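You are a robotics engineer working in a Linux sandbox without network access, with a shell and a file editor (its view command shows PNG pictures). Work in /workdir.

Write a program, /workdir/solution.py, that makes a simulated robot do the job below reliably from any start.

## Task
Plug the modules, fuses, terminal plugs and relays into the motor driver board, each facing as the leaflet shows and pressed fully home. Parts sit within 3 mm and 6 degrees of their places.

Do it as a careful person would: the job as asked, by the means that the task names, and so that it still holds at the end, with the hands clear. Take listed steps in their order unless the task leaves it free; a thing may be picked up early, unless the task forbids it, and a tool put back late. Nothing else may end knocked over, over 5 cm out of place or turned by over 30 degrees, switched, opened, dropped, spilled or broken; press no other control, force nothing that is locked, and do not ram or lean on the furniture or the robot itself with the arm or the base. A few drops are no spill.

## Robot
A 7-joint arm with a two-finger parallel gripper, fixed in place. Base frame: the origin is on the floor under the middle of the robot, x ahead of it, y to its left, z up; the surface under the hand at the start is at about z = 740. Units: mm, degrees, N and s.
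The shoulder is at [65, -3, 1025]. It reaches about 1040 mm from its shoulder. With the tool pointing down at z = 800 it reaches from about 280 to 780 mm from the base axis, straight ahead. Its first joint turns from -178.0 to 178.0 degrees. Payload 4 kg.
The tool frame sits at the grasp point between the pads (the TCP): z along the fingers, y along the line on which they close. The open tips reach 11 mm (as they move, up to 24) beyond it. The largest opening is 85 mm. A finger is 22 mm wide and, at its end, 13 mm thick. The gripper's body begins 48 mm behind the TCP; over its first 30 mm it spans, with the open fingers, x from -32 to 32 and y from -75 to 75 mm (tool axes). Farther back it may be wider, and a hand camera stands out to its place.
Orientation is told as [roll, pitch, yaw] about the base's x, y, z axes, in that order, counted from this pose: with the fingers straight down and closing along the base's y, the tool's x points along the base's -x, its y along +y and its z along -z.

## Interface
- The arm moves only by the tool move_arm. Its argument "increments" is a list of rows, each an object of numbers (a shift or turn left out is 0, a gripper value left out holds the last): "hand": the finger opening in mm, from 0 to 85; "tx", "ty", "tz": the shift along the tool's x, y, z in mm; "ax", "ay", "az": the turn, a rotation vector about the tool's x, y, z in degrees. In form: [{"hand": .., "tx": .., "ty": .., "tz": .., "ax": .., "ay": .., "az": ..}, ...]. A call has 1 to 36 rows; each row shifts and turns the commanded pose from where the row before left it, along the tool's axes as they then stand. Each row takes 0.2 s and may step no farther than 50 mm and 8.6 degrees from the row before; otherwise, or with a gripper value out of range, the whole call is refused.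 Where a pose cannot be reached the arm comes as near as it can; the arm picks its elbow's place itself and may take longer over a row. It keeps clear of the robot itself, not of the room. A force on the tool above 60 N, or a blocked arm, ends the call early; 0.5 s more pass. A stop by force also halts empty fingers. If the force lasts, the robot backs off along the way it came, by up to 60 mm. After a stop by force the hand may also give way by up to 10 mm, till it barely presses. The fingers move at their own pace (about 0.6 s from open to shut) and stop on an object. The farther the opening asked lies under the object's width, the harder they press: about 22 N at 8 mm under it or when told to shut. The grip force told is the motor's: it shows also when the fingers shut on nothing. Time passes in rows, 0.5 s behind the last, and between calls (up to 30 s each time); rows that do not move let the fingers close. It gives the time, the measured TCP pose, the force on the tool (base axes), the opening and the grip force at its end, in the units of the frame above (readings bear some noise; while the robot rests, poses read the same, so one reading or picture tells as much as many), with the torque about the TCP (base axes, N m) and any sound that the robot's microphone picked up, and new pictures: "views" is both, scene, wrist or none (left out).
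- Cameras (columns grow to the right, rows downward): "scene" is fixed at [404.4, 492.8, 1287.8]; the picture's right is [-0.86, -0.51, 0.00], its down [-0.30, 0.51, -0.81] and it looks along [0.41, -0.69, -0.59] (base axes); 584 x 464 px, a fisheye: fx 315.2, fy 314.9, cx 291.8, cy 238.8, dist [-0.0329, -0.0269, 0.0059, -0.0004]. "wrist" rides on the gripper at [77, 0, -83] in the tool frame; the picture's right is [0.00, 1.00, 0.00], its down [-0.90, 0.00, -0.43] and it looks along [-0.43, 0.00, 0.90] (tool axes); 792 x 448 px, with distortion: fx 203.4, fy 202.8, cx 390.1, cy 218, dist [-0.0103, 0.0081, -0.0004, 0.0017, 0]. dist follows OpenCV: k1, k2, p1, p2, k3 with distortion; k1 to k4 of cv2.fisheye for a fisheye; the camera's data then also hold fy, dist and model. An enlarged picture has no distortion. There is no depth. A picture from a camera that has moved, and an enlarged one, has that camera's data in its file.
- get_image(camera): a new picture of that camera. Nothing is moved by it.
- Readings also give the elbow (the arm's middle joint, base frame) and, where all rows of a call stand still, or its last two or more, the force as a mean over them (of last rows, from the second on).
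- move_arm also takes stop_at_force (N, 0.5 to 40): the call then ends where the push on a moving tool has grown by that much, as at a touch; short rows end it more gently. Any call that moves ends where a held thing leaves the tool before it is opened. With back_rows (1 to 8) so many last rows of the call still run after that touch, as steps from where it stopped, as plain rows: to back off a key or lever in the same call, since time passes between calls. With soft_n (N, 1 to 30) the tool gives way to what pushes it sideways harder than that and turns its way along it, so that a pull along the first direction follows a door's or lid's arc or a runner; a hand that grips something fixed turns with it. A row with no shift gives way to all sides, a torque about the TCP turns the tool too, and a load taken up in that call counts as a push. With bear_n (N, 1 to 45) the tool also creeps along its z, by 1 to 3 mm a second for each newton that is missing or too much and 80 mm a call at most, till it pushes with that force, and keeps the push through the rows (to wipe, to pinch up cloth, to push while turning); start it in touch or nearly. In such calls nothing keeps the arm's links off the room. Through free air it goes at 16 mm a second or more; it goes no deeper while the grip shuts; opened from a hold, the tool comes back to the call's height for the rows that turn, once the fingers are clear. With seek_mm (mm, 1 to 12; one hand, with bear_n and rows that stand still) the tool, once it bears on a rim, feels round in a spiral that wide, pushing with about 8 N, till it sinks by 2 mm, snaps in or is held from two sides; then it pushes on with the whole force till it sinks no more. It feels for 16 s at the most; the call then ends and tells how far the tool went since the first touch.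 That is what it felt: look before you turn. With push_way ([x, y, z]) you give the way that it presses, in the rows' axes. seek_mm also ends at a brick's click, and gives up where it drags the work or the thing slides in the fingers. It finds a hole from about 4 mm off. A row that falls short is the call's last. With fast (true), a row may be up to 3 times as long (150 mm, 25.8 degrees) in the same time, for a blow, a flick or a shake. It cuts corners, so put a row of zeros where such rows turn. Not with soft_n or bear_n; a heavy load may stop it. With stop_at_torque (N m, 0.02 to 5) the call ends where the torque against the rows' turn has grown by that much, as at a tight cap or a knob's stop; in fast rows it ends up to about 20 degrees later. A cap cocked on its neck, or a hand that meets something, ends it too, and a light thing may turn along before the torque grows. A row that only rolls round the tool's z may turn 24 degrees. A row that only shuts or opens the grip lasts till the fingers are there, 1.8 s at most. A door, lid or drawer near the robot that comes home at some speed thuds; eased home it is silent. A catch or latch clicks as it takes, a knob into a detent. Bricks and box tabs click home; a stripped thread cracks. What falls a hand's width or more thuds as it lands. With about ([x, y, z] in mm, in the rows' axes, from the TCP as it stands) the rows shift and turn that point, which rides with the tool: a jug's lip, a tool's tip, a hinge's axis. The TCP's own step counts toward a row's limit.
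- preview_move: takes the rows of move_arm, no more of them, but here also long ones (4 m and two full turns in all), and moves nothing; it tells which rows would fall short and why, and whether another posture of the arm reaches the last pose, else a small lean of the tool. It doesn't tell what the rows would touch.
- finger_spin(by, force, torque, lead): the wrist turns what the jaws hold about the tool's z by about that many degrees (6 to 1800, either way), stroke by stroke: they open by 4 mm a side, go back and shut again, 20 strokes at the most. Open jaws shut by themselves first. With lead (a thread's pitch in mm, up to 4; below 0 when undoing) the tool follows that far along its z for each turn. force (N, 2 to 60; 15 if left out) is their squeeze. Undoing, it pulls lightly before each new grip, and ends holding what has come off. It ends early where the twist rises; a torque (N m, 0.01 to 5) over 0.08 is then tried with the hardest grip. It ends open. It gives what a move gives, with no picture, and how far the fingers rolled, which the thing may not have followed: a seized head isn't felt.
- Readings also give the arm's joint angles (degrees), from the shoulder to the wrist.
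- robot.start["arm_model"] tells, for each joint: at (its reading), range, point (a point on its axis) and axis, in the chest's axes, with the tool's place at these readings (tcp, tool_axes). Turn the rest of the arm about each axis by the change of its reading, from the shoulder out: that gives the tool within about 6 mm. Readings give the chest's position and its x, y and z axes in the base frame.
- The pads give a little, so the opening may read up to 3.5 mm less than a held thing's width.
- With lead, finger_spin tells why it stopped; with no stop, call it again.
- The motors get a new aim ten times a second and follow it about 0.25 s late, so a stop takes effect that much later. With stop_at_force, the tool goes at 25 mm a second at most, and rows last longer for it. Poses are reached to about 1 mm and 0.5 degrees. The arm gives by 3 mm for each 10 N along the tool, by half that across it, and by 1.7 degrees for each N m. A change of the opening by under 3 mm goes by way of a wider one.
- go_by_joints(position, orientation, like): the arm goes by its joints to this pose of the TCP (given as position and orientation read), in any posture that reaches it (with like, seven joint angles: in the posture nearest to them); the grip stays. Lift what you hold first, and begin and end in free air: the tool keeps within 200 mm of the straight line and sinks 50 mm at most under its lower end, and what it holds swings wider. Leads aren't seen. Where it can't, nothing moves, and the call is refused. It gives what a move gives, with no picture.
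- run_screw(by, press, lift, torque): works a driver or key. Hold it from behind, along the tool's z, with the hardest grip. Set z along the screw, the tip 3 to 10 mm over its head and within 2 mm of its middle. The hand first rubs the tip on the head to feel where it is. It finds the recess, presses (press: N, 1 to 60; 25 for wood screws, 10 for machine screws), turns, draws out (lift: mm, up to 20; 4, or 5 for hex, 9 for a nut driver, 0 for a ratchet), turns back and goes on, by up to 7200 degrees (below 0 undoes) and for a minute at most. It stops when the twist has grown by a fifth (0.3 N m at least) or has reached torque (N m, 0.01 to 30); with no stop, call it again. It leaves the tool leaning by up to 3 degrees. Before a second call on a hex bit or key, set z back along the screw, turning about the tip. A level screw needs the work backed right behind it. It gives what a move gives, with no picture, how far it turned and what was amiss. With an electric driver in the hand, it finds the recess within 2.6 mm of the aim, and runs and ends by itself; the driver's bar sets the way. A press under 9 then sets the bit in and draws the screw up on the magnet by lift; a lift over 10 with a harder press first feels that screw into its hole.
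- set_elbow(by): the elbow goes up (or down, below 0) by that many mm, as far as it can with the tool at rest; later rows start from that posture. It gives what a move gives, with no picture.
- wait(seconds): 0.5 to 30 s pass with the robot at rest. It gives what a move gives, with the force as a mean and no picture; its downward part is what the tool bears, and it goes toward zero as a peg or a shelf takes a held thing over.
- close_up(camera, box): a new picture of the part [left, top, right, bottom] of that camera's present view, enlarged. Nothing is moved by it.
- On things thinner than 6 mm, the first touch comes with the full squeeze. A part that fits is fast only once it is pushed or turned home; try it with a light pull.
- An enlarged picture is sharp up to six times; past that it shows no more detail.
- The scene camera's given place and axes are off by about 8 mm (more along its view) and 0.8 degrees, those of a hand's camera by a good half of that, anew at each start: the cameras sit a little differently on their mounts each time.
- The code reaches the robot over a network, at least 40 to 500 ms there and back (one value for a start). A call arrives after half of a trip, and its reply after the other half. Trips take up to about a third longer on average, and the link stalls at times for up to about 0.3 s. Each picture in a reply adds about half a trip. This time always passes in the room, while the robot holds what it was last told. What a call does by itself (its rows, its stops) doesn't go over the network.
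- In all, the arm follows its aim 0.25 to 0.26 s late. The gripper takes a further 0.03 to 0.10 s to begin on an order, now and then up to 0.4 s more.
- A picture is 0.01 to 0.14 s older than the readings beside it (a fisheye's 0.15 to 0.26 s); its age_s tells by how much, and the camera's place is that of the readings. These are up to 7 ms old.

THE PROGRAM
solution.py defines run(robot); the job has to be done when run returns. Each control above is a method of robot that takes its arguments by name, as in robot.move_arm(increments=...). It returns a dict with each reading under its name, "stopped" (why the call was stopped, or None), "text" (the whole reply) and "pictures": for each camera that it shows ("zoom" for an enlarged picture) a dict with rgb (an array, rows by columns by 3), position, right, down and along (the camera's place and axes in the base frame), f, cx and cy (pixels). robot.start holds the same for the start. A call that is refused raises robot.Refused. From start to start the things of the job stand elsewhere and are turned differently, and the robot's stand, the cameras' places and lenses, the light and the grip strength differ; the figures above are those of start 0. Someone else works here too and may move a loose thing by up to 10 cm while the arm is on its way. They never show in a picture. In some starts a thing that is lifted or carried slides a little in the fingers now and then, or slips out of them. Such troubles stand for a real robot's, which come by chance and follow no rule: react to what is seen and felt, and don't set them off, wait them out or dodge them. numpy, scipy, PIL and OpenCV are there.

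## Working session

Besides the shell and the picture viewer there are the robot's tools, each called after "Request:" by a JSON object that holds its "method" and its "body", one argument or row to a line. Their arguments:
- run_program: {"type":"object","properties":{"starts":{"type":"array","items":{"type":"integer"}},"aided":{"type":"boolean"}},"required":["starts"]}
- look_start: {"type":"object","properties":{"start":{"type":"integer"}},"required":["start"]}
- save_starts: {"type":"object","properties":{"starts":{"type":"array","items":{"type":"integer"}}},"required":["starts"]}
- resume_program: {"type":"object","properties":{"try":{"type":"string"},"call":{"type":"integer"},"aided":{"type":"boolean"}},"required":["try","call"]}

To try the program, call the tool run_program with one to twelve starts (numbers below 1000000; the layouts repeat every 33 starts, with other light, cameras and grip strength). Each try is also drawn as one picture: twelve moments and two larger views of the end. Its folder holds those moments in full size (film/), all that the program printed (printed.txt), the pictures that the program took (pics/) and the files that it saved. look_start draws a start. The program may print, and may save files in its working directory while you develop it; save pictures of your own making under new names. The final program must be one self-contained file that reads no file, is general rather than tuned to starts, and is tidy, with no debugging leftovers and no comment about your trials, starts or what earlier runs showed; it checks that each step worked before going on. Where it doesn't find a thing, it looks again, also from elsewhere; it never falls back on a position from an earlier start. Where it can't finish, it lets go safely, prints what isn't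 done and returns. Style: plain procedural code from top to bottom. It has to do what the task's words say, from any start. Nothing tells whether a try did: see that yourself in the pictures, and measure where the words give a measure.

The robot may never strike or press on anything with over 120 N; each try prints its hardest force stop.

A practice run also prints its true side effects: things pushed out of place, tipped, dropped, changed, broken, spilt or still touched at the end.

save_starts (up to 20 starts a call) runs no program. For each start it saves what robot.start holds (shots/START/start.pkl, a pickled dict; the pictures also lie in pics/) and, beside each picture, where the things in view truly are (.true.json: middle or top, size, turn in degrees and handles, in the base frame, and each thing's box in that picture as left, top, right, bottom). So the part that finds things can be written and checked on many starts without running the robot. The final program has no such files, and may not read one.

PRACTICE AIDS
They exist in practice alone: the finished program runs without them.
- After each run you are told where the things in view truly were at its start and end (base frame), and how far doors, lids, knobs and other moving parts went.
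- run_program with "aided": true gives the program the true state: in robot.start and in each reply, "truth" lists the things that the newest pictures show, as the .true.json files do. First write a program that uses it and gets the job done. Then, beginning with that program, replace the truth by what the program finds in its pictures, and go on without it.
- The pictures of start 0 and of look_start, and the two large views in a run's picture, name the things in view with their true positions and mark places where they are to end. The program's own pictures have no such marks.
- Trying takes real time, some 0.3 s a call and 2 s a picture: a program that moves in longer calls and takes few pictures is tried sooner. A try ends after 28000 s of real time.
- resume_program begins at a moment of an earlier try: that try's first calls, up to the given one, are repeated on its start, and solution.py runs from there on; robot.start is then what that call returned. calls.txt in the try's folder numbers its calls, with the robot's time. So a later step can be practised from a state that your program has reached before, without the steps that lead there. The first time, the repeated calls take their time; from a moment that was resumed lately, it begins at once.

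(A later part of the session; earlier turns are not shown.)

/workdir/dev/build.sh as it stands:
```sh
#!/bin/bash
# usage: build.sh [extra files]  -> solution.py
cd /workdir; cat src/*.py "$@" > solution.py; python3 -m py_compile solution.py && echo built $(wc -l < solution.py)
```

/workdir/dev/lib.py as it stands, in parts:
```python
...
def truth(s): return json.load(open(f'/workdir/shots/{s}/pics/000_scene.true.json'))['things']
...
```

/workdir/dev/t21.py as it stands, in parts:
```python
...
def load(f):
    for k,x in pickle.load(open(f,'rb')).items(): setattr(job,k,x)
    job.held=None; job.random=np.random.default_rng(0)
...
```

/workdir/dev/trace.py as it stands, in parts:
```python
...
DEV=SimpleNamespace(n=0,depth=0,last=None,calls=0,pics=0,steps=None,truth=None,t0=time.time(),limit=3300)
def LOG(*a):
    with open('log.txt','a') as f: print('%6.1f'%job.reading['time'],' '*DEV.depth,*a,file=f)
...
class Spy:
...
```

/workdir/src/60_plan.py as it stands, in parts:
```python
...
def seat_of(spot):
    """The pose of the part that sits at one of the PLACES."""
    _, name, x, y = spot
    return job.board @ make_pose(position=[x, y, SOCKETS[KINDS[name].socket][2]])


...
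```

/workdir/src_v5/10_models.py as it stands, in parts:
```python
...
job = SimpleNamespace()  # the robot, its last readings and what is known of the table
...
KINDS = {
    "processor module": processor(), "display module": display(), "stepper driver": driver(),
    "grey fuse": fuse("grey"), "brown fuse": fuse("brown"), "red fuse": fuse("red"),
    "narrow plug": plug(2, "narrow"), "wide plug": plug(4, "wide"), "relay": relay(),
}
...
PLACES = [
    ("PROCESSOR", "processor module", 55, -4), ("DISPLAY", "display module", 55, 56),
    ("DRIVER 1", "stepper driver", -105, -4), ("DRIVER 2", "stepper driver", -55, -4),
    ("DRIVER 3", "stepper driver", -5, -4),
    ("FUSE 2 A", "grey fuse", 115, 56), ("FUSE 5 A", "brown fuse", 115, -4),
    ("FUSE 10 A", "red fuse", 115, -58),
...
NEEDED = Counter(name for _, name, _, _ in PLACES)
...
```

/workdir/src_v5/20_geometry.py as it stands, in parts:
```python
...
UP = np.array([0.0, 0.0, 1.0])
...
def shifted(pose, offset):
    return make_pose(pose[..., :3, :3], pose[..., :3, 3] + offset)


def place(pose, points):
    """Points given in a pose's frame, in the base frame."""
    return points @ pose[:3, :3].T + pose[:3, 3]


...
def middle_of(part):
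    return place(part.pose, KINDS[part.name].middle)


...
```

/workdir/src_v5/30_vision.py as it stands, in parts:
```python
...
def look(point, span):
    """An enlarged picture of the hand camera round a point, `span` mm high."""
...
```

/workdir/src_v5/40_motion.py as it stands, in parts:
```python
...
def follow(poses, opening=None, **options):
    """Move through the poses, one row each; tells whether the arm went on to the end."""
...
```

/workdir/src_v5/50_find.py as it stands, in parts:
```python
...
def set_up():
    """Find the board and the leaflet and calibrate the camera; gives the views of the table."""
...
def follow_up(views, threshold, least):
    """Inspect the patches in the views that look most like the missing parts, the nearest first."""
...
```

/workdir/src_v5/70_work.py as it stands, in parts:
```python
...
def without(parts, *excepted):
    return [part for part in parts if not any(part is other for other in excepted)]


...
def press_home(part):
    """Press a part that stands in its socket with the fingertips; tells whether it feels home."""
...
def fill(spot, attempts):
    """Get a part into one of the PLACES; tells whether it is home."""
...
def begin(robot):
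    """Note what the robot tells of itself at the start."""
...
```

```bash
cd /workdir; grep -v search_pose runs/029_start8/log.txt | awk '$1>595 && $1<860' | cut -c1-190; echo; grep -v search_pose runs/029_start7/log.txt | awk '$1>1365 && $1<1490' | cut -c1-190
```

```text
 598.4   looks_home -> ok stepper driver v[64] agree 0.75 match 2.5 lead 77 d [-0.1 -0.   0.2] ang 1.4
 598.4  fill === FUSE 2 A
 598.4   plan_grip -> #6 NONE grey fuse [590.9 264.4 747.8] tilt 72 yaw -36
 598.4   plan_push -> #7 grey fuse [590.9 264.4 747.8] tilt 72 yaw -36 cost 2.1 PUSH [-0.26  0.97  0.  ] L35 lean 5 up [-0.02  0.09 -1.  ]
 627.6   edge_to -> err [ 0.   0.4 -0.3] Fz -0.2
 630.8   pushed -> length 35.9 expect [581.63 299.09 746.22] yaw -75
 641.0   inspect -> FOUND grey fuse [593.8 288.8 746.2] tilt 87 yaw 148 lead 197 TRUE d[-0.2 -0.2  0.2] tilt -0 yaw +0
 641.0   plan_grip -> #8 NONE grey fuse [593.8 288.8 746.2] tilt 87 yaw -32
 641.0   plan_push -> #9 grey fuse [593.8 288.8 746.2] tilt 87 yaw -32 cost 2.5 PUSH [0.26 0.97 0.  ] L35 lean 0 up [ 0.  0. -1.]
 679.6   edge_to -> err [-0.3 -0.4 -0. ] Fz 1.2
 681.7   pushed -> length 14.7 expect [597.61 303.02 746.22] yaw -15
 694.6   inspect -> FOUND grey fuse [595.2 299.1 746.2] tilt 87 yaw -15 lead 181 TRUE d[0.2 0.1 0.2] tilt -0 yaw -0
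 694.6   plan_grip -> #10 NONE grey fuse [595.2 299.1 746.2] tilt 87 yaw -15
 694.6   plan_push -> #11 grey fuse [595.2 299.1 746.2] tilt 87 yaw -15 cost 2.6 PUSH [0.26 0.97 0.  ] L28 lean 0 up [ 0.  0. -1.]
 724.5   edge_to -> err [ 0.4  0.  -0. ] Fz 2.0
 727.3   pushed -> length 22.4 expect [601.01 320.79 746.22] yaw -15
 738.7   inspect -> FOUND grey fuse [600.2 318.7 746.2] tilt 87 yaw -14 lead 157 TRUE d[-0.8 -0.3  0.2] tilt -0 yaw +1
 738.7   plan_grip -> #12 NONE grey fuse [600.2 318.7 746.2] tilt 87 yaw -14
 738.7   plan_push -> #13 grey fuse [600.2 318.7 746.2] tilt 87 yaw -14 cost 3.0 PUSH [-0.26  0.97  0.  ] L70 lean 4 up [-0.07  0.   -1.  ]
 772.7   edge_to -> err [ 0.3 -0.1  0.5] Fz -0.1
 774.5   pushed -> length 4.3 expect [599.13 322.9  746.22] yaw 15
 785.1   inspect -> FOUND grey fuse [600.1 318.9 746.2] tilt 87 yaw -15 lead 143 TRUE d[ 0.1 -0.1  0.2] tilt -0 yaw +0
 785.1   plan_grip -> #14 NONE grey fuse [600.1 318.9 746.2] tilt 87 yaw -15
 785.1   plan_push -> #15 grey fuse [600.1 318.9 746.2] tilt 87 yaw -15 cost 4.1 PUSH [ 1. -0.  0.] L14 lean 17 up [-0.01 -0.29 -0.96]
 819.3   edge_to -> err [-0.5 -0.1  0.3] Fz 0.7
 821.2   pushed -> length 12.9 expect [613.02 318.86 746.22] yaw -0
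 832.0   inspect -> FOUND grey fuse [610.  317.5 746.2] tilt 87 yaw -180 lead 178 TRUE d[ 0.  -0.5  0.2] tilt -0 yaw +0
 832.0   plan_grip -> #16 grey fuse [610.  317.5 746.2] tilt 87 yaw 0 cost 10.8  w19 o28 lean 49/37 tried 5
 848.8    shift_seen -> [-0.07  0.09  0.  ] v75 agree 0.74
 859.1    edge_to -> err [ 0.4  0.3 -0.4] Fz 0.6

1367.3    edge_to -> err [0.1 0.7 0.5] Fz -0.4
1371.6    measure_grip -> relay v131 agree 0.57 match 0.8 lead 44 r[-0.  5. -0.] t[ 0.  -0.1 -1.6] open 27.7 SLID TRUE d[-0.1  0.5  2. ] tilt +4 yaw -0
1383.7    measure_grip -> relay v132 agree 0.52 match 1.8 lead 459 r[ 0.  0. -0.] t[ 0.1 -0.1  0.1] open 27.7  TRUE d[-0.5  1.   1.8] tilt -3 yaw +0
1394.9    edge_to -> err [-0.1  0.3 -0.1] Fz -0.4
1400.2    push_in -> False snap False off [ 0.6 -0.1  7.9] | 8.0:5 8.0:10 7.9:13 7.9:17
1403.3    measure_grip -> relay v133 agree 0.56 match 1.7 lead 405 r[1. 2. 0.] t[ 0.  -0.1 -0.5] open 27.7 SLID TRUE d[-0.6  0.7  2.3] tilt -4 yaw -0
1416.4    edge_to -> err [ 0.3  0.2 -0.7] Fz 0.9
1421.5    push_in -> False snap False off [0.  0.5 8.3] | 8.3:5 8.3:7 8.3:12 8.3:15
1424.7    measure_grip -> relay v134 agree 0.53 match 1.7 lead 418 r[ 1.  1. -1.] t[ 0.2 -0.3 -0.1] open 27.7 SLID TRUE d[-0.9  1.   1.5] tilt -5 yaw +1
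1438.5    edge_to -> err [-0.3 -0.2 -1. ] Fz 0.4
1443.7    push_in -> False snap False off [-0.4  0.1  8.3] | 8.4:6 8.4:12 8.4:15 8.3:17
1446.7    measure_grip -> relay v135 agree 0.53 match 1.7 lead 400 r[ 0. -0.  0.] t[ 0.1  0.  -0.2] open 27.7  TRUE d[-0.5  0.8  2. ] tilt -7 yaw +1
1458.2    edge_to -> err [-0.5  0.2 -0.3] Fz 1.5
1469.7    push_in -> True snap True off [-0.9  1.3  3.6] | 8.1:3 8.0:7 7.3:9 5.8:10 4.5:12 3.9:14 3.8:18 3.7:22 3.6:24
1474.9   looks_home -> ok relay v[136] agree 0.43 match 2.5 lead 878 d [0.3 0.2 0.3] ang 0.6
1474.9  fill === RELAY 3
1474.9   plan_grip -> #22 relay [687.   14.1 760.9] tilt 0 yaw 88 cost 1.9  w28 o37 lean 0/0 tried 0
1486.0    shift_seen -> [-0.22  0.15  0.  ] v137 agree 0.92
```

```bash
cd /workdir; grep -v search_pose runs/029_start12/log.txt | awk '$1>845 && $1<1160' | cut -c1-190; awk '$1>196 && $1<212' runs/029_start12/log.txt | cut -c1-170;  awk '$1>590 && $1<660' runs/029_start6/log.txt | cut -c1-170
```

```text
 855.3    shift_seen -> [ 0.08 -0.07 -0.  ] v97 agree 0.83
 861.7    edge_to -> err [-0.2 -0.2  0.1] Fz 1.5
 865.8    measure_grip -> red fuse v98 agree 0.89 match 2.5 lead 70 r[-1. -2.  1.] t[ 0.8  0.1 -0.3] open 19.0 SLID TRUE d[ 0.1  0.  -0.3] tilt -4 yaw -1
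 873.9    measure_grip -> red fuse v99 agree 0.88 match 1.2 lead 70 r[2. 4. 1.] t[-0.1 -0.3 -0.3] open 19.0 SLID TRUE d[-0.5 -0.1  0.5] tilt +0 yaw +0
 873.9   plug_in -> FALSE
 883.5     note -> HEARD None STOPPED stopped in row 19: the held thing left the tool; the commanded pose is now the measured on F [-0.9, -0.2, -0.5] open 9.8
 883.5    travel SETBACK it slipped out of the fingers short 0
 883.5   get_free 
 883.5   search_for ('red fuse', array([ 379.19, -224.02,  828.75]))
 892.8     inspect -> FOUND red fuse [ 372.9 -217.1  742.3] tilt 87 yaw -85 lead 307 TRUE d[-0.1 -0.1  0.3] tilt -0 yaw -1
 892.8    follow_up -> missing {}
 892.8   plan_grip -> #13 red fuse [ 372.9 -217.1  742.3] tilt 87 yaw -85 cost 14.3  w19 o28 lean 57/30 tried 2
 903.4    shift_seen -> [ 0.06  0.03 -0.  ] v103 agree 0.74
 914.0    edge_to -> err [-0.6  0.7  0.5] Fz -0.9
 918.1    measure_grip -> red fuse v104 agree 0.63 match 2.2 lead 70 r[-3. -2.  1.] t[ 4.1  0.1 -1.3] open 18.9 SLID TRUE d[ 1.8 -0.4  3.1] tilt -2 yaw -0
 935.2    travel -> JOINTS [-36.  34. -43. 133. 111.  25.  78.] model [  -4.   26.    0.  134.   -9.   -8. -166.] previews refused 0
 936.4    measure_grip -> red fuse v105 agree 0.82 match 0.7 lead 70 r[-2. -7. -0.] t[-0.   0.1  0.2] open 18.8 SLID TRUE d[-3.6 -0.2  2. ] tilt +5 yaw +4
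 943.3    edge_to -> err [-0.6 -0.3  0.4] Fz 0.6
 950.5    push_in -> False snap False off [3.4 0.3 1. ] | 7.9:4 6.4:8 5.0:8 3.3:10 2.0:11 1.0:13
 953.4    measure_grip -> red fuse v106 agree 0.74 match 1.1 lead 70 r[ 4. -2. -2.] t[-0.8 -0.3 -1.5] open 18.8 SLID TRUE d[-0.9  0.   0.5] tilt -20 yaw +0
 960.5    edge_to -> err [-0.2  0.3 -0.2] Fz -0.3
 969.9    push_in -> True snap False off [-1.4  1.6 -1.1] | 5.9:3 5.4:9 4.3:10 -0.3:12 -0.5:12 -0.8:17 -0.9:20 -1.1:28
 970.9    measure_grip -> red fuse v107 agree 0.81 match 2.0 lead 70 r[-1.  3. -0.] t[-0.7 -0.2 -1.8] open 18.5 SLID TRUE d[ 0.7  0.4 -0.1] tilt -41 yaw +2
 983.7   make_sure -> False
 993.4   inspect -> FOUND red fuse [530.3 -40.4 755.9] tilt 87 yaw -85 lead 278 TRUE d[ 0.3 -0.4 -0.1] tilt -0 yaw -0
 993.4   plan_grip -> #14 red fuse [530.3 -40.4 755.9] tilt 87 yaw -85 cost 17.5 ASIDE w19 o28 lean 4/83 tried 3
1000.9    shift_seen -> [-0.21  0.08  0.  ] v112 agree 0.75
1010.3    edge_to -> err [-0.5 -0.2 -0.2] Fz 0.3
1014.4    measure_grip -> red fuse v113 agree 0.67 match 1.8 lead 70 r[ 1. 10.  1.] t[-0.1 -0.   1.6] open 18.4 SLID TRUE d[ 0.1 -0.1 -1.5] tilt +10 yaw -1
1024.3    measure_grip -> red fuse v114 agree 0.85 match 1.6 lead 70 r[ -1. -10.  -1.] t[-0.3  0.1 -1.6] open 18.4 SLID TRUE d[ 0.2  0.6 -0.3] tilt +0 yaw -0
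1045.0    inspect -> FOUND red fuse [ 376.5 -229.2  742.3] tilt 87 yaw -61 lead 125 TRUE d[ 0.5 -0.2  0.3] tilt -0 yaw -1
1045.0   put_aside -> red fuse [ 377.1 -229.1  742.3] tilt 87 yaw 120
1045.0   plan_grip -> #15 red fuse [ 376.5 -229.2  742.3] tilt 87 yaw 119 cost 10.3  w19 o28 lean 64/22 tried 4
1058.6    shift_seen -> [ 0.02 -0.12 -0.  ] v117 agree 0.75
1066.3    edge_to -> err [ 0.3 -0.2  0.2] Fz -0.3
1070.4    measure_grip -> red fuse v118 agree 0.92 match 2.1 lead 70 r[ 2. -2. -1.] t[-0.1 -0.   0.1] open 18.7 SLID TRUE d[ 0.   0.1 -0.7] tilt -2 yaw +0
1080.2    measure_grip -> red fuse v119 agree 0.97 match 0.4 lead 70 r[-0.  2. -0.] t[ 0.2 -0.   0.6] open 18.7 SLID TRUE d[-0.7 -0.2  0.1] tilt +0 yaw -1
1087.0    edge_to -> err [-0.5 -0.4 -0.1] Fz -0.2
1093.0    push_in -> True snap True off [-0.5 -0.2 -0.7] | 5.9:1 4.6:6 3.5:9 2.8:10 -0.7:8
1097.6   looks_home -> ok red fuse v[120] agree 0.97 match 1.7 lead 70 d [-0.2 -0.1  0. ] ang 0.5
1097.6  fill === MOTOR 1
1097.6   plan_grip -> #16 wide plug [523.4 -75.1 754.6] tilt 6 yaw 120 cost 1.9  w14 o23 lean 6/0 tried 0
1106.4    shift_seen -> None v121 agree 0.15
1106.4   pick SETBACK it isn't where it was 
1106.4   get_free 
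1111.5   inspect -> FOUND wide plug [510.8 -93.7 747.1] tilt 90 yaw 153 lead 203 TRUE d[-0.2  0.3  0.1] tilt +0 yaw +0
1111.5   plan_grip -> #17 wide plug [510.8 -93.7 747.1] tilt 90 yaw 153 cost 9.6  w20 o29 lean 53/37 tried 0
1129.2    shift_seen -> [0.33 0.27 0.  ] v124 agree 0.97
1134.6    edge_to -> err [-0.   0.3  0.5] Fz 0.2
1138.7    measure_grip -> wide plug v125 agree 0.90 match 2.6 lead 189 r[-1.  9. -1.] t[ 0.5 -0.1  0.4] open 20.4 SLID TRUE d[ 0.5 -0.3 -0.7] tilt -9 yaw +1
1138.7   plug_in -> FALSE
1149.4    measure_grip -> wide plug v126 agree 0.92 match 2.7 lead 144 r[ 0. -1.  0.] t[0.2 0.2 0.2] open 20.4  TRUE d[-0.5 -0.7 -0.5] tilt -8 yaw +0
 196.9    search_pose -> narrow plug [694.3  86.8 748.6] tilt 89 yaw 29 v[34, 35] agree 0.50 match 2.80 lead 4 merit 871
 196.9    search_pose -> wide plug [694.1  86.9 750.1] tilt 2 yaw 119 v[34, 35] agree 0.88 match 2.78 lead 152 merit 1321
 196.9   inspect -> FOUND wide plug [694.1  86.9 750.1] tilt 2 yaw 119 lead 152 TRUE d[ 0.1 -0.1  0.1] tilt +2 yaw -0
 209.7   inspect -> NOTHING at [683. -34. 749.]
 590.4    inspect -> NOTHING at [565. 270. 749.]
 590.4   follow_up -> missing {'narrow plug': 1}
 590.4   survey ()
 628.7     search_pose -> narrow plug [588.7 422.7 749.1] tilt 90 yaw 180 v[94, 95] agree 0.61 match 2.74 lead 110 merit 911
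 628.7     search_pose -> wide plug [588.7 422.8 744.2] tilt 90 yaw 132 v[94, 95] agree 0.62 match 2.58 lead 155 merit 891
 628.7    inspect -> FOUND narrow plug [588.7 422.7 749.1] tilt 90 yaw 180 lead 110 TRUE d[ 0.7 -0.3  0.1] tilt +0 yaw +135
 644.3     search_pose -> narrow plug [390.2 230.1 750.4] tilt 80 yaw -110 v[96, 97] agree 0.31 match 2.52 lead 2 merit 809
 644.3     search_pose -> wide plug [392.1 228.6 750.2] tilt 0 yaw 79 v[96, 97] agree 0.82 match 2.54 lead 159 merit 1217
 644.3    inspect -> FOUND wide plug [392.1 228.6 750.2] tilt 0 yaw 79 lead 159 TRUE d[ 0.1 -0.4  0.2] tilt +0 yaw +0
```

```bash
cd /workdir; cat > dev/fin.py <<'E'
"""final true state of every part relative to its seat (aided runs)"""
from lib import *
for d in sorted(sum([glob.glob('/workdir/runs/%s_*'%r) for r in sys.argv[1].split(',')],[])):
    vs=sorted(glob.glob(d+'/v*.pkl'))[-6:]; seen={}
    for f in vs:
        v=pickle.load(open(f,'rb'))
        T=v.truth['things'] if isinstance(v.truth,dict) else v.truth
        for t in T or []:
            if 'leaf' not in t['name']: seen[t['name'],tuple(t['centre'])]=t
    job.board=v.job['board']; out=[]
    for s in PLACES:
        m=place(seat_of(s),KINDS[s[1]].middle); t=min(seen.values(),key=lambda t:np.linalg.norm(m-t['centre']))
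        e=t['centre']-m; yaw=(t['yaw']+180)%180-90
        if t['tilt']>1 or abs(yaw)>1.5 or np.linalg.norm(e)>1.3: out.append('%s d%s tilt %s yaw %+.0f'%(s[0],e.round(1),t['tilt'],yaw))
    print(d.split('/')[-1],'; '.join(out))
print(t)
E
export OMP_NUM_THREADS=1; python3 dev/fin.py 025,028,029; sed -n 1,140p src/30_vision.py
```

```text
025_start11 DRIVER 1 d[-0.1  0.2  0.7] tilt 2 yaw +1; DRIVER 3 d[-0.1  0.2  0.7] tilt 2 yaw +1; FUSE 2 A d[-0.   0.2  0.4] tilt 2 yaw +0; FUSE 10 A d[-0.   0.2  0.4] tilt 2 yaw +0; MOTOR 1 d[-0.   0.2  0.2] tilt 3 yaw -1; MOTOR 2 d[0.  0.2 0.2] tilt 2 yaw +1; MOTOR 3 d[0.  0.2 0.2] tilt 2 yaw +0; 12 V IN d[0.  0.2 1.2] tilt 2 yaw +2; RELAY 3 d[-0.1  1.2  0.3] tilt 3 yaw +0
025_start16 FUSE 2 A d[ -2.1 -55.9 -17.6] tilt 0 yaw +69; MOTOR 1 d[-0.2 -0.   0.2] tilt 2 yaw +0; MOTOR 2 d[-0.2 50.   0.2] tilt 2 yaw +0; MOTOR 3 d[55.9 -0.   0.2] tilt 1 yaw +0; 12 V IN d[55.9 -0.  -3.8] tilt 0 yaw +0; RELAY 1 d[-60.3   0.1 -12.6] tilt 0 yaw +0; RELAY 2 d[-60.3   0.1 -12.6] tilt 1 yaw -1; RELAY 3 d[-60.2   0.1 -12.6] tilt 1 yaw +0
025_start17 PROCESSOR d[0.1 0.6 0.7] tilt 3 yaw +0; MOTOR 1 d[ 0.4  0.2 -0. ] tilt 2 yaw +0; MOTOR 2 d[ 0.4  0.2 -0. ] tilt 2 yaw +0; MOTOR 3 d[ 1.3  0.2 -0. ] tilt 6 yaw +0; 12 V IN d[ 0.2  0.2 -0. ] tilt 3 yaw +0; RELAY 1 d[-0.7  0.1  0.1] tilt 2 yaw +0
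025_start19 DRIVER 3 d[ 0.5 -0.3  0.8] tilt 2 yaw -1; MOTOR 2 d[ 0.6 -0.3  0.4] tilt 2 yaw +1; MOTOR 3 d[ 0.6 -0.3  1.4] tilt 3 yaw +0; 12 V IN d[ 0.6 -0.3  0.4] tilt 4 yaw +1
028_start1 DRIVER 3 d[ 0.   0.2 -0.3] tilt 2 yaw +0; MOTOR 1 d[-0.1  0.1  0.2] tilt 2 yaw +0; MOTOR 2 d[0.  0.1 0.2] tilt 2 yaw +1
028_start16 DRIVER 2 d[-0.2 -0.   0.5] tilt 2 yaw +1; FUSE 10 A d[-0.  -0.   0.2] tilt 2 yaw +0; MOTOR 1 d[-0.1 -0.   1.1] tilt 3 yaw +0; MOTOR 2 d[-0.1 -0.   1.1] tilt 2 yaw +1; MOTOR 3 d[-0.  -0.   1.1] tilt 3 yaw +0; 12 V IN d[ 0.  -0.   0.1] tilt 3 yaw +0
028_start3 DISPLAY d[0.1 0.1 0.1] tilt 2 yaw +0; MOTOR 2 d[0.3 0.2 0.3] tilt 2 yaw -1; MOTOR 3 d[0.2 0.2 0.3] tilt 2 yaw +0; 12 V IN d[0.2 0.2 0.3] tilt 2 yaw +1; RELAY 3 d[0.1 0.1 1.5] tilt 0 yaw +0
028_start4 DRIVER 2 d[ 0.1 -0.2  0.7] tilt 2 yaw +0; DRIVER 3 d[ 0.1 -0.2  0.7] tilt 3 yaw +1; FUSE 5 A d[ 0.2 -0.2  0.4] tilt 2 yaw +0; MOTOR 3 d[ 0.2 -0.3  1.2] tilt 2 yaw +2; 12 V IN d[ 0.3 -0.3  0.2] tilt 4 yaw +2
029_start12 MOTOR 1 d[-0.  -0.1  1.1] tilt 3 yaw +0; MOTOR 2 d[ 0.  -0.1  1.1] tilt 4 yaw +1; MOTOR 3 d[ 1.1 -0.1  0.1] tilt 5 yaw +0; 12 V IN d[ 0.1 -0.1  0.1] tilt 3 yaw -1
029_start6 DRIVER 2 d[-0.2 -0.   0.7] tilt 2 yaw -2; DRIVER 3 d[-0.2 -0.  -0.3] tilt 2 yaw +0; FUSE 2 A d[-0.2 -0.   0.4] tilt 2 yaw +0; FUSE 10 A d[-0.2 -0.   1.4] tilt 1 yaw +0; MOTOR 1 d[-0.1 -0.   0.2] tilt 2 yaw -1; MOTOR 2 d[-0.1 -0.   1.2] tilt 5 yaw -1; MOTOR 3 d[-0.1 -0.   0.2] tilt 3 yaw +0
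029_start7 DRIVER 2 d[-0.7 -0.   0.8] tilt 3 yaw -1; DRIVER 3 d[ 0.3 -0.   0.8] tilt 2 yaw +0; MOTOR 2 d[0.4 0.  1.4] tilt 1 yaw +1; MOTOR 3 d[0.4 0.  0.4] tilt 2 yaw +0; 12 V IN d[0.3 0.  0.4] tilt 2 yaw -4; RELAY 2 d[0.3 1.9 1.5] tilt 5 yaw +0
029_start8 FUSE 10 A d[0.3 0.  0.4] tilt 2 yaw +0; MOTOR 1 d[0.4 0.  0.2] tilt 3 yaw -1; MOTOR 2 d[0.4 0.  0.2] tilt 5 yaw +1; MOTOR 3 d[0.4 0.  1.2] tilt 3 yaw +0; 12 V IN d[0.4 0.  0.2] tilt 3 yaw +0
{'name': 'plug-in relay', 'centre': [671.0, 30.0, 780.0], 'size': [22.0, 28.0, 42.0], 'yaw': -90.0, 'tilt': 1, 'foot_top_z': [759.0, 801.0]}


# ---------------------------------------------------------------------------------------------
# Pictures, and fitting models to them
# ---------------------------------------------------------------------------------------------

PALETTE = np.array(list(COLOURS.values()), np.float32)
CLEAR_LEAD = 70  # the lead in merit at which a fit is trusted to face the right way
NEAR_REACHES, FAR_REACHES = (10, 7, 5, 3, 3), (26, 18, 12, 7, 5, 3, 3)  # pixels to search for edges


def mounted(camera, error):
    """A camera pose corrected by the error of its mount (rotation vector, shift)."""
    return camera @ make_pose(Rotation.from_rotvec(error[:3]).as_matrix(), error[3:])


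def camera_pose(picture):
    axes = np.array([picture["right"], picture["down"], picture["along"]]).T
    return make_pose(Rotation.from_matrix(axes).as_matrix(), picture["position"])


def make_view(picture):
    """A picture with its camera's pose, freed of the steady offset between that and the TCP's."""
    told = camera_pose(picture)
    job.offsets.append(told[:3, 3] - place(job.tool, CAMERA_PLACE))
    told = shifted(told, -np.mean(job.offsets, axis=0))
    return SimpleNamespace(
        rgb=cv2.GaussianBlur(np.asarray(picture["rgb"], np.float32), (0, 0), 0.6),
        told=told, camera=mounted(told, job.mount_error), focal=float(picture["f"]),
        centre=np.array([picture["cx"], picture["cy"]], float),
        tool=job.tool, opening=job.reading["opening"], backdrop=None)


def look(point, span):
    """An enlarged picture of the hand camera round a point, `span` mm high."""
    lens = job.lens
    x, y, depth = place(inverse(job.tool @ job.mount), np.asarray(point, float))
    zoom = np.clip(lens.size[1] * depth / (lens.focal * span), 1, 6)
    half = lens.size / (2 * zoom)
    middle = np.clip(lens.centre + lens.focal * np.array([x, y]) / depth, half, lens.size - half)
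    frame = [int(round(value)) for value in np.r_[middle - half, middle + half]]
    reply = job.robot.close_up(camera="wrist", box=frame)
    return make_view(reply["pictures"]["zoom"])


def project(view, points, camera=None):
    camera = view.camera if camera is None else camera
    local = (points - camera[:3, 3]) @ camera[:3, :3]
    return local[..., :2] / np.maximum(local[..., 2:], 1) * view.focal + view.centre


def pixel_rays(view, pixels):
    """Rays through pixels, each as long as one unit of depth."""
    local = np.c_[(pixels - view.centre) / view.focal, np.ones(len(pixels))]
    return local @ view.camera[:3, :3].T


def on_level(view, pixels, height):
    rays, eye = pixel_rays(view, pixels), view.camera[:3, 3]
    return eye + rays * (height - eye[2]) / np.minimum(rays[:, 2:], -1e-3)


def pixels_per_mm(view, point):
    return view.focal / max(place(inverse(view.camera), point)[2], 20)


def inside(view, pixels, margin=0):
    size = np.array(view.rgb.shape[1::-1])
    return ((pixels >= margin) & (pixels <= size - 1 - margin)).all(-1)


def tones(rgb):
    """Brightness, red - green and blue - green, in log units relative to the table top."""
    logs = np.log((rgb + 8) / (job.table_colour + 8)).astype(np.float32)
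    return logs.mean(-1), logs[..., 0] - logs[..., 1], logs[..., 2] - logs[..., 1]


def likeness(tone, colour):
    """The log likelihood of tones under a colour (or an array of colours), floored at zero."""
    model_ = np.moveaxis(PALETTE[np.minimum(colour, ANY_COLOUR - 1)], -1, 0)
    bright = tone[0] - model_[0]
    distance = ((bright / model_[3]) ** 2
                + ((tone[1] - model_[1] - model_[6] * bright) / model_[4]) ** 2
                + ((tone[2] - model_[2] - model_[7] * bright) / model_[5]) ** 2)
    density = 4 / (model_[3] * model_[4] * model_[5]) * (1 + distance / 6) ** -4.5
    return np.log1p(density)


def paint_backdrop(view, but=None):
    """Note for each pixel the colour expected there without the part `but`."""
    view.backdrop = np.full(view.rgb.shape[:2], COLOUR["table"], np.uint8)
    shapes = []
    if job.leaflet is not None:
        shapes.append((np.vstack([place(pose, corners(boxes[0]))
                                  for pose, boxes in leaflet_bodies()]), ANY_COLOUR))
    if job.board is not None:
        shapes += zip(place(job.board, corners(FIXTURE.boxes)), FIXTURE.colours)
    others = [part for part in job.loose + job.fitted if part is not but]
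    for part in others:
        shapes += [(points, ANY_COLOUR) for points in place(part.pose, corners(part_body(part)[1]))]
    fingers = finger_boxes(view.opening, view.opening)
    links = fingers + [[-4, -4, -22], [4, 4, -32]]
    shapes += [(points, ANY_COLOUR) for points in place(view.tool, corners(np.r_[fingers, links]))]
    for points, colour in shapes:
        if place(inverse(view.camera), points)[:, 2].max() > 20:
            outline = cv2.convexHull(np.clip(project(view, points), -3e4, 3e4).astype(np.int32))
            cv2.fillConvexPoly(view.backdrop, outline, int(colour))
    view.blockers = [part_body(part) for part in others] + [(view.tool, fingers)]
    if job.board is not None:
        view.blockers.append((job.board, FIXTURE.boxes))


def evidence(view, colours, slack, shrink=1):
    """For each colour a map of how much better it explains the pixels than the backdrop does.

    The backdrop may be off by `slack` pixels; the maps are smaller by the factor `shrink`.
    """
    size = (view.rgb.shape[1] // shrink, view.rgb.shape[0] // shrink)
    rgb = view.rgb[:size[1] * shrink, :size[0] * shrink]
    tone = tones(cv2.resize(rgb, size, interpolation=cv2.INTER_AREA))
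    backdrop = view.backdrop[shrink // 2::shrink, shrink // 2::shrink][:size[1], :size[0]]
    kernel = np.ones((2 * int(round(slack / shrink)) + 1,) * 2, np.uint8)
    expected, shaded = np.zeros((2,) + backdrop.shape, np.float32)
    for colour in np.unique(backdrop[backdrop != ANY_COLOUR]):
        where = cv2.dilate((backdrop == colour).astype(np.uint8), kernel) > 0
        bright, *hue = (values[where] for values in tone)
        expected[where] = np.maximum(expected[where], likeness([bright, *hue], colour))
        lit = np.maximum(bright, PALETTE[colour, 0])
        shaded[where] = np.maximum(shaded[where], likeness([lit, *hue], colour))
    maps = {}
    for colour in colours:
        own = likeness(tone, colour)
        most = np.clip(own - shaded, 0, 2.2) + 0.8  # what may be a shadow counts for little
        maps[colour] = np.clip(own - expected, -3, most) * (backdrop != ANY_COLOUR)
    return maps


@lru_cache(maxsize=None)
def silhouettes(name):
    """What a kind of part shows to each of many directions: sample points, colours and area."""
```

```bash
cd /workdir
for s in 12 8; do grep -v search_pose runs/029_start$s/log.txt | awk '/=== MOTOR 1/{f=1} /=== RELAY 1/{f=0} f' | grep 'plan_grip\|push_in\|looks_home\|measure_grip\|===' | cut -c1-180; done | tail -62
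cat > dev/x_seat.py <<'E'
def tru(part,tag):
    look(middle_of(part),70)
    T=DEV.truth['things'] if isinstance(DEV.truth,dict) else DEV.truth
    m=place(DEV.seat,KINDS[part.name].middle); t=min(T,key=lambda t:np.linalg.norm(m-t['centre']))
    LOG('RESULT',tag,part.name,(t['centre']-m).round(1),'tilt',t['tilt'],'yaw',t['yaw']+90,t['foot_top_z'],'F',job.reading['ft_force'],'T',job.reading['torque'])
_plug=plug_in; _lg=let_go; _pi=push_in
def push_in(home,pins):
    r=_pi(home,pins)
    if r and job.snapped:
        tru(job.held,'snapped')
        if DEV.k%2==0:
            for h,f in itertools.islice(more(),8):
                if f>24: break
            tru(job.held,'pushed on')
    return r
def more():
    while True:
        follow([shifted(job.aim,-2.5*UP)]*3); yield 0,job.reading['ft_force'][2]
def plug_in(part,seat):
    DEV.seat=seat; DEV.k+=1
    r=_plug(part,seat)
    if r:
        tru(part,'let go')
        job.loose,job.fitted=without(job.loose,part),job.fitted+[part]
        press_home(part); tru(part,'pressed'); job.fitted=without(job.fitted,part); job.snapped=True
    return r
def run(robot):
    DEV.t0=time.time(); DEV.k=0; begin(robot); job.robot=Spy(robot)
    for n in list(NEEDED):
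        if 'plug' not in n and n!='relay': del NEEDED[n]
    job.todo=PLACES[8:14]
    try:
        follow_up(set_up(),1.0,-2.5)
        for spot in list(job.todo):
            fill(spot,5); job.todo.remove(spot)
    except Exception: LOG(traceback.format_exc())
E
dev/build.sh dev/trace.py dev/x_seat.py
```

```text
1097.6  fill === MOTOR 1
1097.6   plan_grip -> #16 wide plug [523.4 -75.1 754.6] tilt 6 yaw 120 cost 1.9  w14 o23 lean 6/0 tried 0
1111.5   plan_grip -> #17 wide plug [510.8 -93.7 747.1] tilt 90 yaw 153 cost 9.6  w20 o29 lean 53/37 tried 0
1138.7    measure_grip -> wide plug v125 agree 0.90 match 2.6 lead 189 r[-1.  9. -1.] t[ 0.5 -0.1  0.4] open 20.4 SLID TRUE d[ 0.5 -0.3 -0.7] tilt -9 yaw +1
1149.4    measure_grip -> wide plug v126 agree 0.92 match 2.7 lead 144 r[ 0. -1.  0.] t[0.2 0.2 0.2] open 20.4  TRUE d[-0.5 -0.7 -0.5] tilt -8 yaw +0
1170.4   plan_grip -> #18 wide plug [420.   76.1 750.2] tilt 0 yaw 122 cost 1.8  w14 o23 lean 0/0 tried 0
1199.4    measure_grip -> wide plug v130 agree 0.88 match 1.5 lead 204 r[-1.  1. -1.] t[-0.  -0.3  0.2] open 14.2 SLID TRUE d[0.2 0.7 0.3] tilt +2 yaw +1
1209.7    measure_grip -> wide plug v131 agree 0.74 match 0.6 lead 129 r[ 2. -4.  1.] t[-0.1  0.6 -0.5] open 14.2 SLID TRUE d[ 0.6 -0.4 -0.3] tilt +3 yaw -0
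1224.0    push_in -> True snap True off [-0.1 -0.6  1.3] | 7.1:2 6.1:6 5.8:10 4.0:11 1.3:9
1228.7   looks_home -> ok wide plug v[132] agree 0.87 match 0.9 lead 94 d [-0.4 -0.7  0.7] ang 0.5
1228.7  fill === MOTOR 2
1228.7   plan_grip -> #19 wide plug [694.1  86.9 750.1] tilt 2 yaw 119 cost 1.8  w14 o23 lean 2/0 tried 0
1251.6    measure_grip -> wide plug v134 agree 0.76 match 1.4 lead 156 r[ 1. -2.  1.] t[-0.4 -0.1  0.6] open 14.2 SLID TRUE d[ 0.3  0.5 -0.1] tilt +1 yaw -1
1262.5    measure_grip -> wide plug v135 agree 0.79 match 0.3 lead 64 r[ 1. -1. -1.] t[-0.   0.2  0.9] open 14.2 SLID TRUE d[ 0.  -0.4 -0.4] tilt -1 yaw -0
1279.0    push_in -> True snap True off [-0.3 -0.9 -0.2] | 6.2:1 5.4:2 4.7:6 4.3:9 2.6:10 -0.2:8
1283.9   looks_home -> ok wide plug v[136] agree 0.94 match 0.9 lead 125 d [-0.7 -0.7  0.6] ang 0.7
1283.9  fill === MOTOR 3
1283.9   plan_grip -> #20 wide plug [ 390.5 -222.2  747. ] tilt 90 yaw 120 cost 5.7  w20 o29 lean 60/30 tried 1
1306.6    measure_grip -> wide plug v138 agree 0.87 match 2.5 lead 330 r[ 0.  5. -1.] t[-0.1 -0.1  0.3] open 20.4 SLID TRUE d[ 0.7 -0.1 -0.9] tilt +5 yaw +0
1317.3    measure_grip -> wide plug v139 agree 0.84 match 1.5 lead 216 r[1. 0. 1.] t[-0.1 -0.   0.1] open 20.4 SLID TRUE d[-0.4 -0.1 -0. ] tilt -4 yaw -0
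1332.2    push_in -> True snap True off [0.  0.  0.5] | 6.9:3 6.0:6 5.1:9 4.2:11 0.5:11
1337.0   looks_home -> ok wide plug v[140] agree 1.00 match 1.0 lead 319 d [ 0.2  0.1 -0. ] ang 0.1
1337.0  fill === 12 V IN
1337.0   plan_grip -> #21 narrow plug [427.2 201.8 750.3] tilt 0 yaw 100 cost 2.7  w14 o23 lean 0/0 tried 0
1357.3    measure_grip -> narrow plug v142 agree 0.97 match 1.6 lead 155 r[-1. -3. -1.] t[-0.1 -0.3 -0.5] open 13.9 SLID TRUE d[0.  0.3 0.1] tilt +4 yaw +1
1367.6    measure_grip -> narrow plug v143 agree 0.80 match 0.7 lead 110 r[-0.  0.  0.] t[-0.  -0.1 -0. ] open 13.9  TRUE d[-0.4 -0.2  0.4] tilt -4 yaw +1
1381.6    push_in -> True snap True off [-0.5 -0.4  0.4] | 6.5:3 5.7:6 4.7:7 2.2:8 0.4:8
1386.2   looks_home -> ok narrow plug v[144] agree 0.92 match 1.0 lead 89 d [ 0.1 -0.4  0.4] ang 0.6
1076.5  fill === MOTOR 1
1076.5   plan_grip -> #20 wide plug [434.5   7.4 750.2] tilt 0 yaw -132 cost 1.8  w14 o23 lean 0/0 tried 0
1098.7    measure_grip -> wide plug v93 agree 0.67 match 1.6 lead 128 r[-1.  2. -2.] t[-0.1 -0.1  0.5] open 14.2 SLID TRUE d[0.2 0.3 0.2] tilt +3 yaw +2
1105.5    measure_grip -> wide plug v94 agree 0.73 match 0.5 lead 96 r[-1. -5.  1.] t[-0.1 -0.  -0.6] open 14.2 SLID TRUE d[-0.3  0.2  0.6] tilt +2 yaw +1
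1123.5    push_in -> True snap True off [ 0.5 -0.5  0.8] | 7.6:1 6.7:4 6.1:8 4.7:9 4.2:11 0.8:10
1129.2   looks_home -> ok wide plug v[95] agree 0.79 match 0.8 lead 91 d [ 0.5 -0.2  0.3] ang 0.9
1129.2  fill === MOTOR 2
1129.2   plan_grip -> #21 wide plug [748.6 172.7 750.2] tilt 0 yaw 75 cost 2.6  w20 o29 lean 8/8 tried 0
1149.3    measure_grip -> wide plug v97 agree 0.93 match 1.7 lead 383 r[ 0. -5.  1.] t[-0.2 -0.   0.3] open 20.5 SLID TRUE d[ 0.1 -0.3  0.4] tilt +4 yaw -1
1160.8    measure_grip -> wide plug v98 agree 0.91 match 1.6 lead 437 r[0. 0. 0.] t[-0.4  0.2 -0.6] open 20.5  TRUE d[-0.9 -0.3  0.5] tilt -5 yaw -1
1176.6    push_in -> True snap True off [-0.6  0.2  0.6] | 7.0:4 5.9:7 5.0:7 4.0:11 0.6:10
1182.6   looks_home -> ok wide plug v[99] agree 0.67 match 1.2 lead 303 d [-0.8  0.3  0.5] ang 0.7
1182.6  fill === MOTOR 3
1182.6   plan_grip -> #22 wide plug [ 550.2 -408.2  750.2] tilt 0 yaw 39 cost 1.8  w14 o23 lean 0/0 tried 0
1205.2    measure_grip -> wide plug v101 agree 0.73 match 1.6 lead 122 r[-0.  0.  0.] t[-0.   0.7 -0. ] open 14.3  TRUE d[-0.7 -0.1  0. ] tilt -3 yaw +0
1218.5    measure_grip -> wide plug v102 agree 0.76 match 0.4 lead 103 r[ 0. -1.  0.] t[-0.   0.4 -0.8] open 14.3 SLID TRUE d[-0.4 -0.4  1.4] tilt -0 yaw -0
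1234.3    push_in -> True snap True off [0.2 0.4 1.5] | 7.4:2 6.5:7 5.3:8 4.5:12 1.5:10
1240.3   looks_home -> ok wide plug v[103] agree 0.79 match 0.9 lead 91 d [-0.1 -0.4  0.4] ang 0.6
1240.3  fill === 12 V IN
1240.3   plan_grip -> #23 narrow plug [497.4 307.1 750.2] tilt 0 yaw -43 cost 2.5  w10 o19 lean 0/0 tried 0
1263.8    measure_grip -> narrow plug v105 agree 0.94 match 1.4 lead 100 r[-1. -4. -2.] t[-0.1 -0.3 -0.5] open 10.5 SLID TRUE d[-0.8  0.3 -0.2] tilt +3 yaw +2
1272.2    measure_grip -> narrow plug v106 agree 0.94 match 0.2 lead 36 r[-1.  1.  2.] t[-0.  -0.1 -0.1] open 9.8 SLID TRUE d[-0.6 -0.1  0.3] tilt -3 yaw +0
1288.4    push_in -> True snap True off [-0.3  0.4  0.6] | 7.4:1 6.3:3 4.8:6 4.2:7 0.6:6
1294.2   looks_home -> ok narrow plug v[107] agree 0.72 match 1.1 lead 116 d [-0.5 -0.1  0.3] ang 0.4
built 2552
```

Request:
{"method": "run_program", "body": {
  "starts": [8,17],
  "aided": true
}}

```text
start 8: the program ran to its end; ended at 633 s after 377 calls; force stops 0; side effects: none; picture: runs/030_start8/film.png
truly, at the start (base frame, mm): plug-in relay middle [369.0, 191.0, 761.0], turned -3.0 degrees; plug-in relay middle [760.0, 317.0, 761.0], turned -151.0 degrees; plug-in relay middle [602.0, -155.0, 757.0], turned -13.0 degrees; stepper driver middle [745.0, 383.0, 751.0], turned -155.0 degrees; stepper driver middle [478.0, 7.0, 751.0], turned -12.0 degrees; stepper driver middle [462.0, -296.0, 751.0], turned 35.0 degrees; wide terminal plug middle [749.0, 173.0, 750.0], turned 74.0 degrees; wide terminal plug middle [550.0, -408.0, 750.0], turned 39.0 degrees; wide terminal plug middle [435.0, 8.0, 750.0], turned -132.0 degrees; display module middle [742.0, -170.0, 749.0], turned -111.0 degrees; processor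 module middle [479.0, 369.0, 747.0], turned -31.0 degrees; narrow terminal plug middle [497.0, 307.0, 750.0], turned -42.0 degrees; red blade fuse middle [682.0, 265.0, 746.0], turned -20.0 degrees; brown blade fuse middle [741.0, -315.0, 742.0], turned -146.0 degrees; grey blade fuse middle [591.0, 264.0, 746.0], turned -36.0 degrees
truly, at the end (base frame, mm): plug-in relay middle [379.0, 115.0, 761.0], turned 2.0 degrees; plug-in relay middle [671.0, 80.0, 780.0], turned -90.0 degrees; plug-in relay middle [671.0, 130.0, 780.0], turned -89.0 degrees; stepper driver middle [478.0, 7.0, 751.0], turned -12.0 degrees; stepper driver middle [462.0, -296.0, 751.0], turned 35.0 degrees; wide terminal plug middle [555.0, 30.0, 766.0], turned -89.0 degrees; wide terminal plug middle [555.0, 130.0, 767.0], turned -89.0 degrees; wide terminal plug middle [555.0, 80.0, 766.0], turned -91.0 degrees; display module middle [742.0, -170.0, 749.0], turned -111.0 degrees; processor module middle [479.0, 369.0, 747.0], turned -31.0 degrees; narrow terminal plug middle [555.0, -30.0, 766.0], turned -90.0 degrees; brown blade fuse middle [741.0, -315.0, 742.0], turned -146.0 degrees; leaflet middle [909.0, -47.0, 873.0], turned -83.0 degrees

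start 17: the program ran to its end; ended at 816 s after 435 calls; force stops 0; side effects: none; picture: runs/030_start17/film.png
truly, at the start (base frame, mm): plug-in relay middle [738.0, 222.0, 751.0], turned -173.0 degrees; plug-in relay middle [451.0, 262.0, 761.0], turned -48.0 degrees; plug-in relay middle [567.0, -77.0, 765.0], turned 114.0 degrees; stepper driver middle [852.0, 426.0, 751.0], turned -5.0 degrees; stepper driver middle [469.0, -106.0, 751.0], turned 99.0 degrees; wide terminal plug middle [840.0, 314.0, 750.0], turned -162.0 degrees; wide terminal plug middle [622.0, 4.0, 747.0], turned -158.0 degrees; wide terminal plug middle [765.0, -129.0, 750.0], turned 172.0 degrees; display module middle [730.0, -43.0, 749.0], turned 77.0 degrees; processor module middle [759.0, 336.0, 747.0], turned 120.0 degrees; narrow terminal plug middle [470.0, 472.0, 750.0], turned 78.0 degrees; red blade fuse middle [401.0, 255.0, 742.0], turned -2.0 degrees; brown blade fuse middle [700.0, -124.0, 746.0], turned -126.0 degrees; grey blade fuse middle [588.0, 407.0, 746.0], turned -58.0 degrees
truly, at the end (base frame, mm): plug-in relay middle [414.0, 223.0, 761.0], turned -80.0 degrees; plug-in relay middle [671.0, 280.0, 780.0], turned -90.0 degrees; plug-in relay middle [671.0, 230.0, 780.0], turned -90.0 degrees; stepper driver middle [852.0, 426.0, 751.0], turned -5.0 degrees; stepper driver middle [469.0, -106.0, 751.0], turned 99.0 degrees; wide terminal plug middle [916.0, 292.0, 747.0], turned 170.0 degrees; wide terminal plug middle [555.0, 230.0, 766.0], turned -89.0 degrees; wide terminal plug middle [555.0, 280.0, 766.0], turned -90.0 degrees; display module middle [730.0, -43.0, 749.0], turned 77.0 degrees; processor module middle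 [759.0, 336.0, 747.0], turned 120.0 degrees; narrow terminal plug middle [555.0, 120.0, 766.0], turned -88.0 degrees; red blade fuse middle [401.0, 256.0, 742.0], turned -2.0 degrees; grey blade fuse middle [588.0, 407.0, 746.0], turned -58.0 degrees; leaflet middle [900.0, 62.0, 873.0], turned -91.0 degrees
MOTOR 3: it isn't where it was
```

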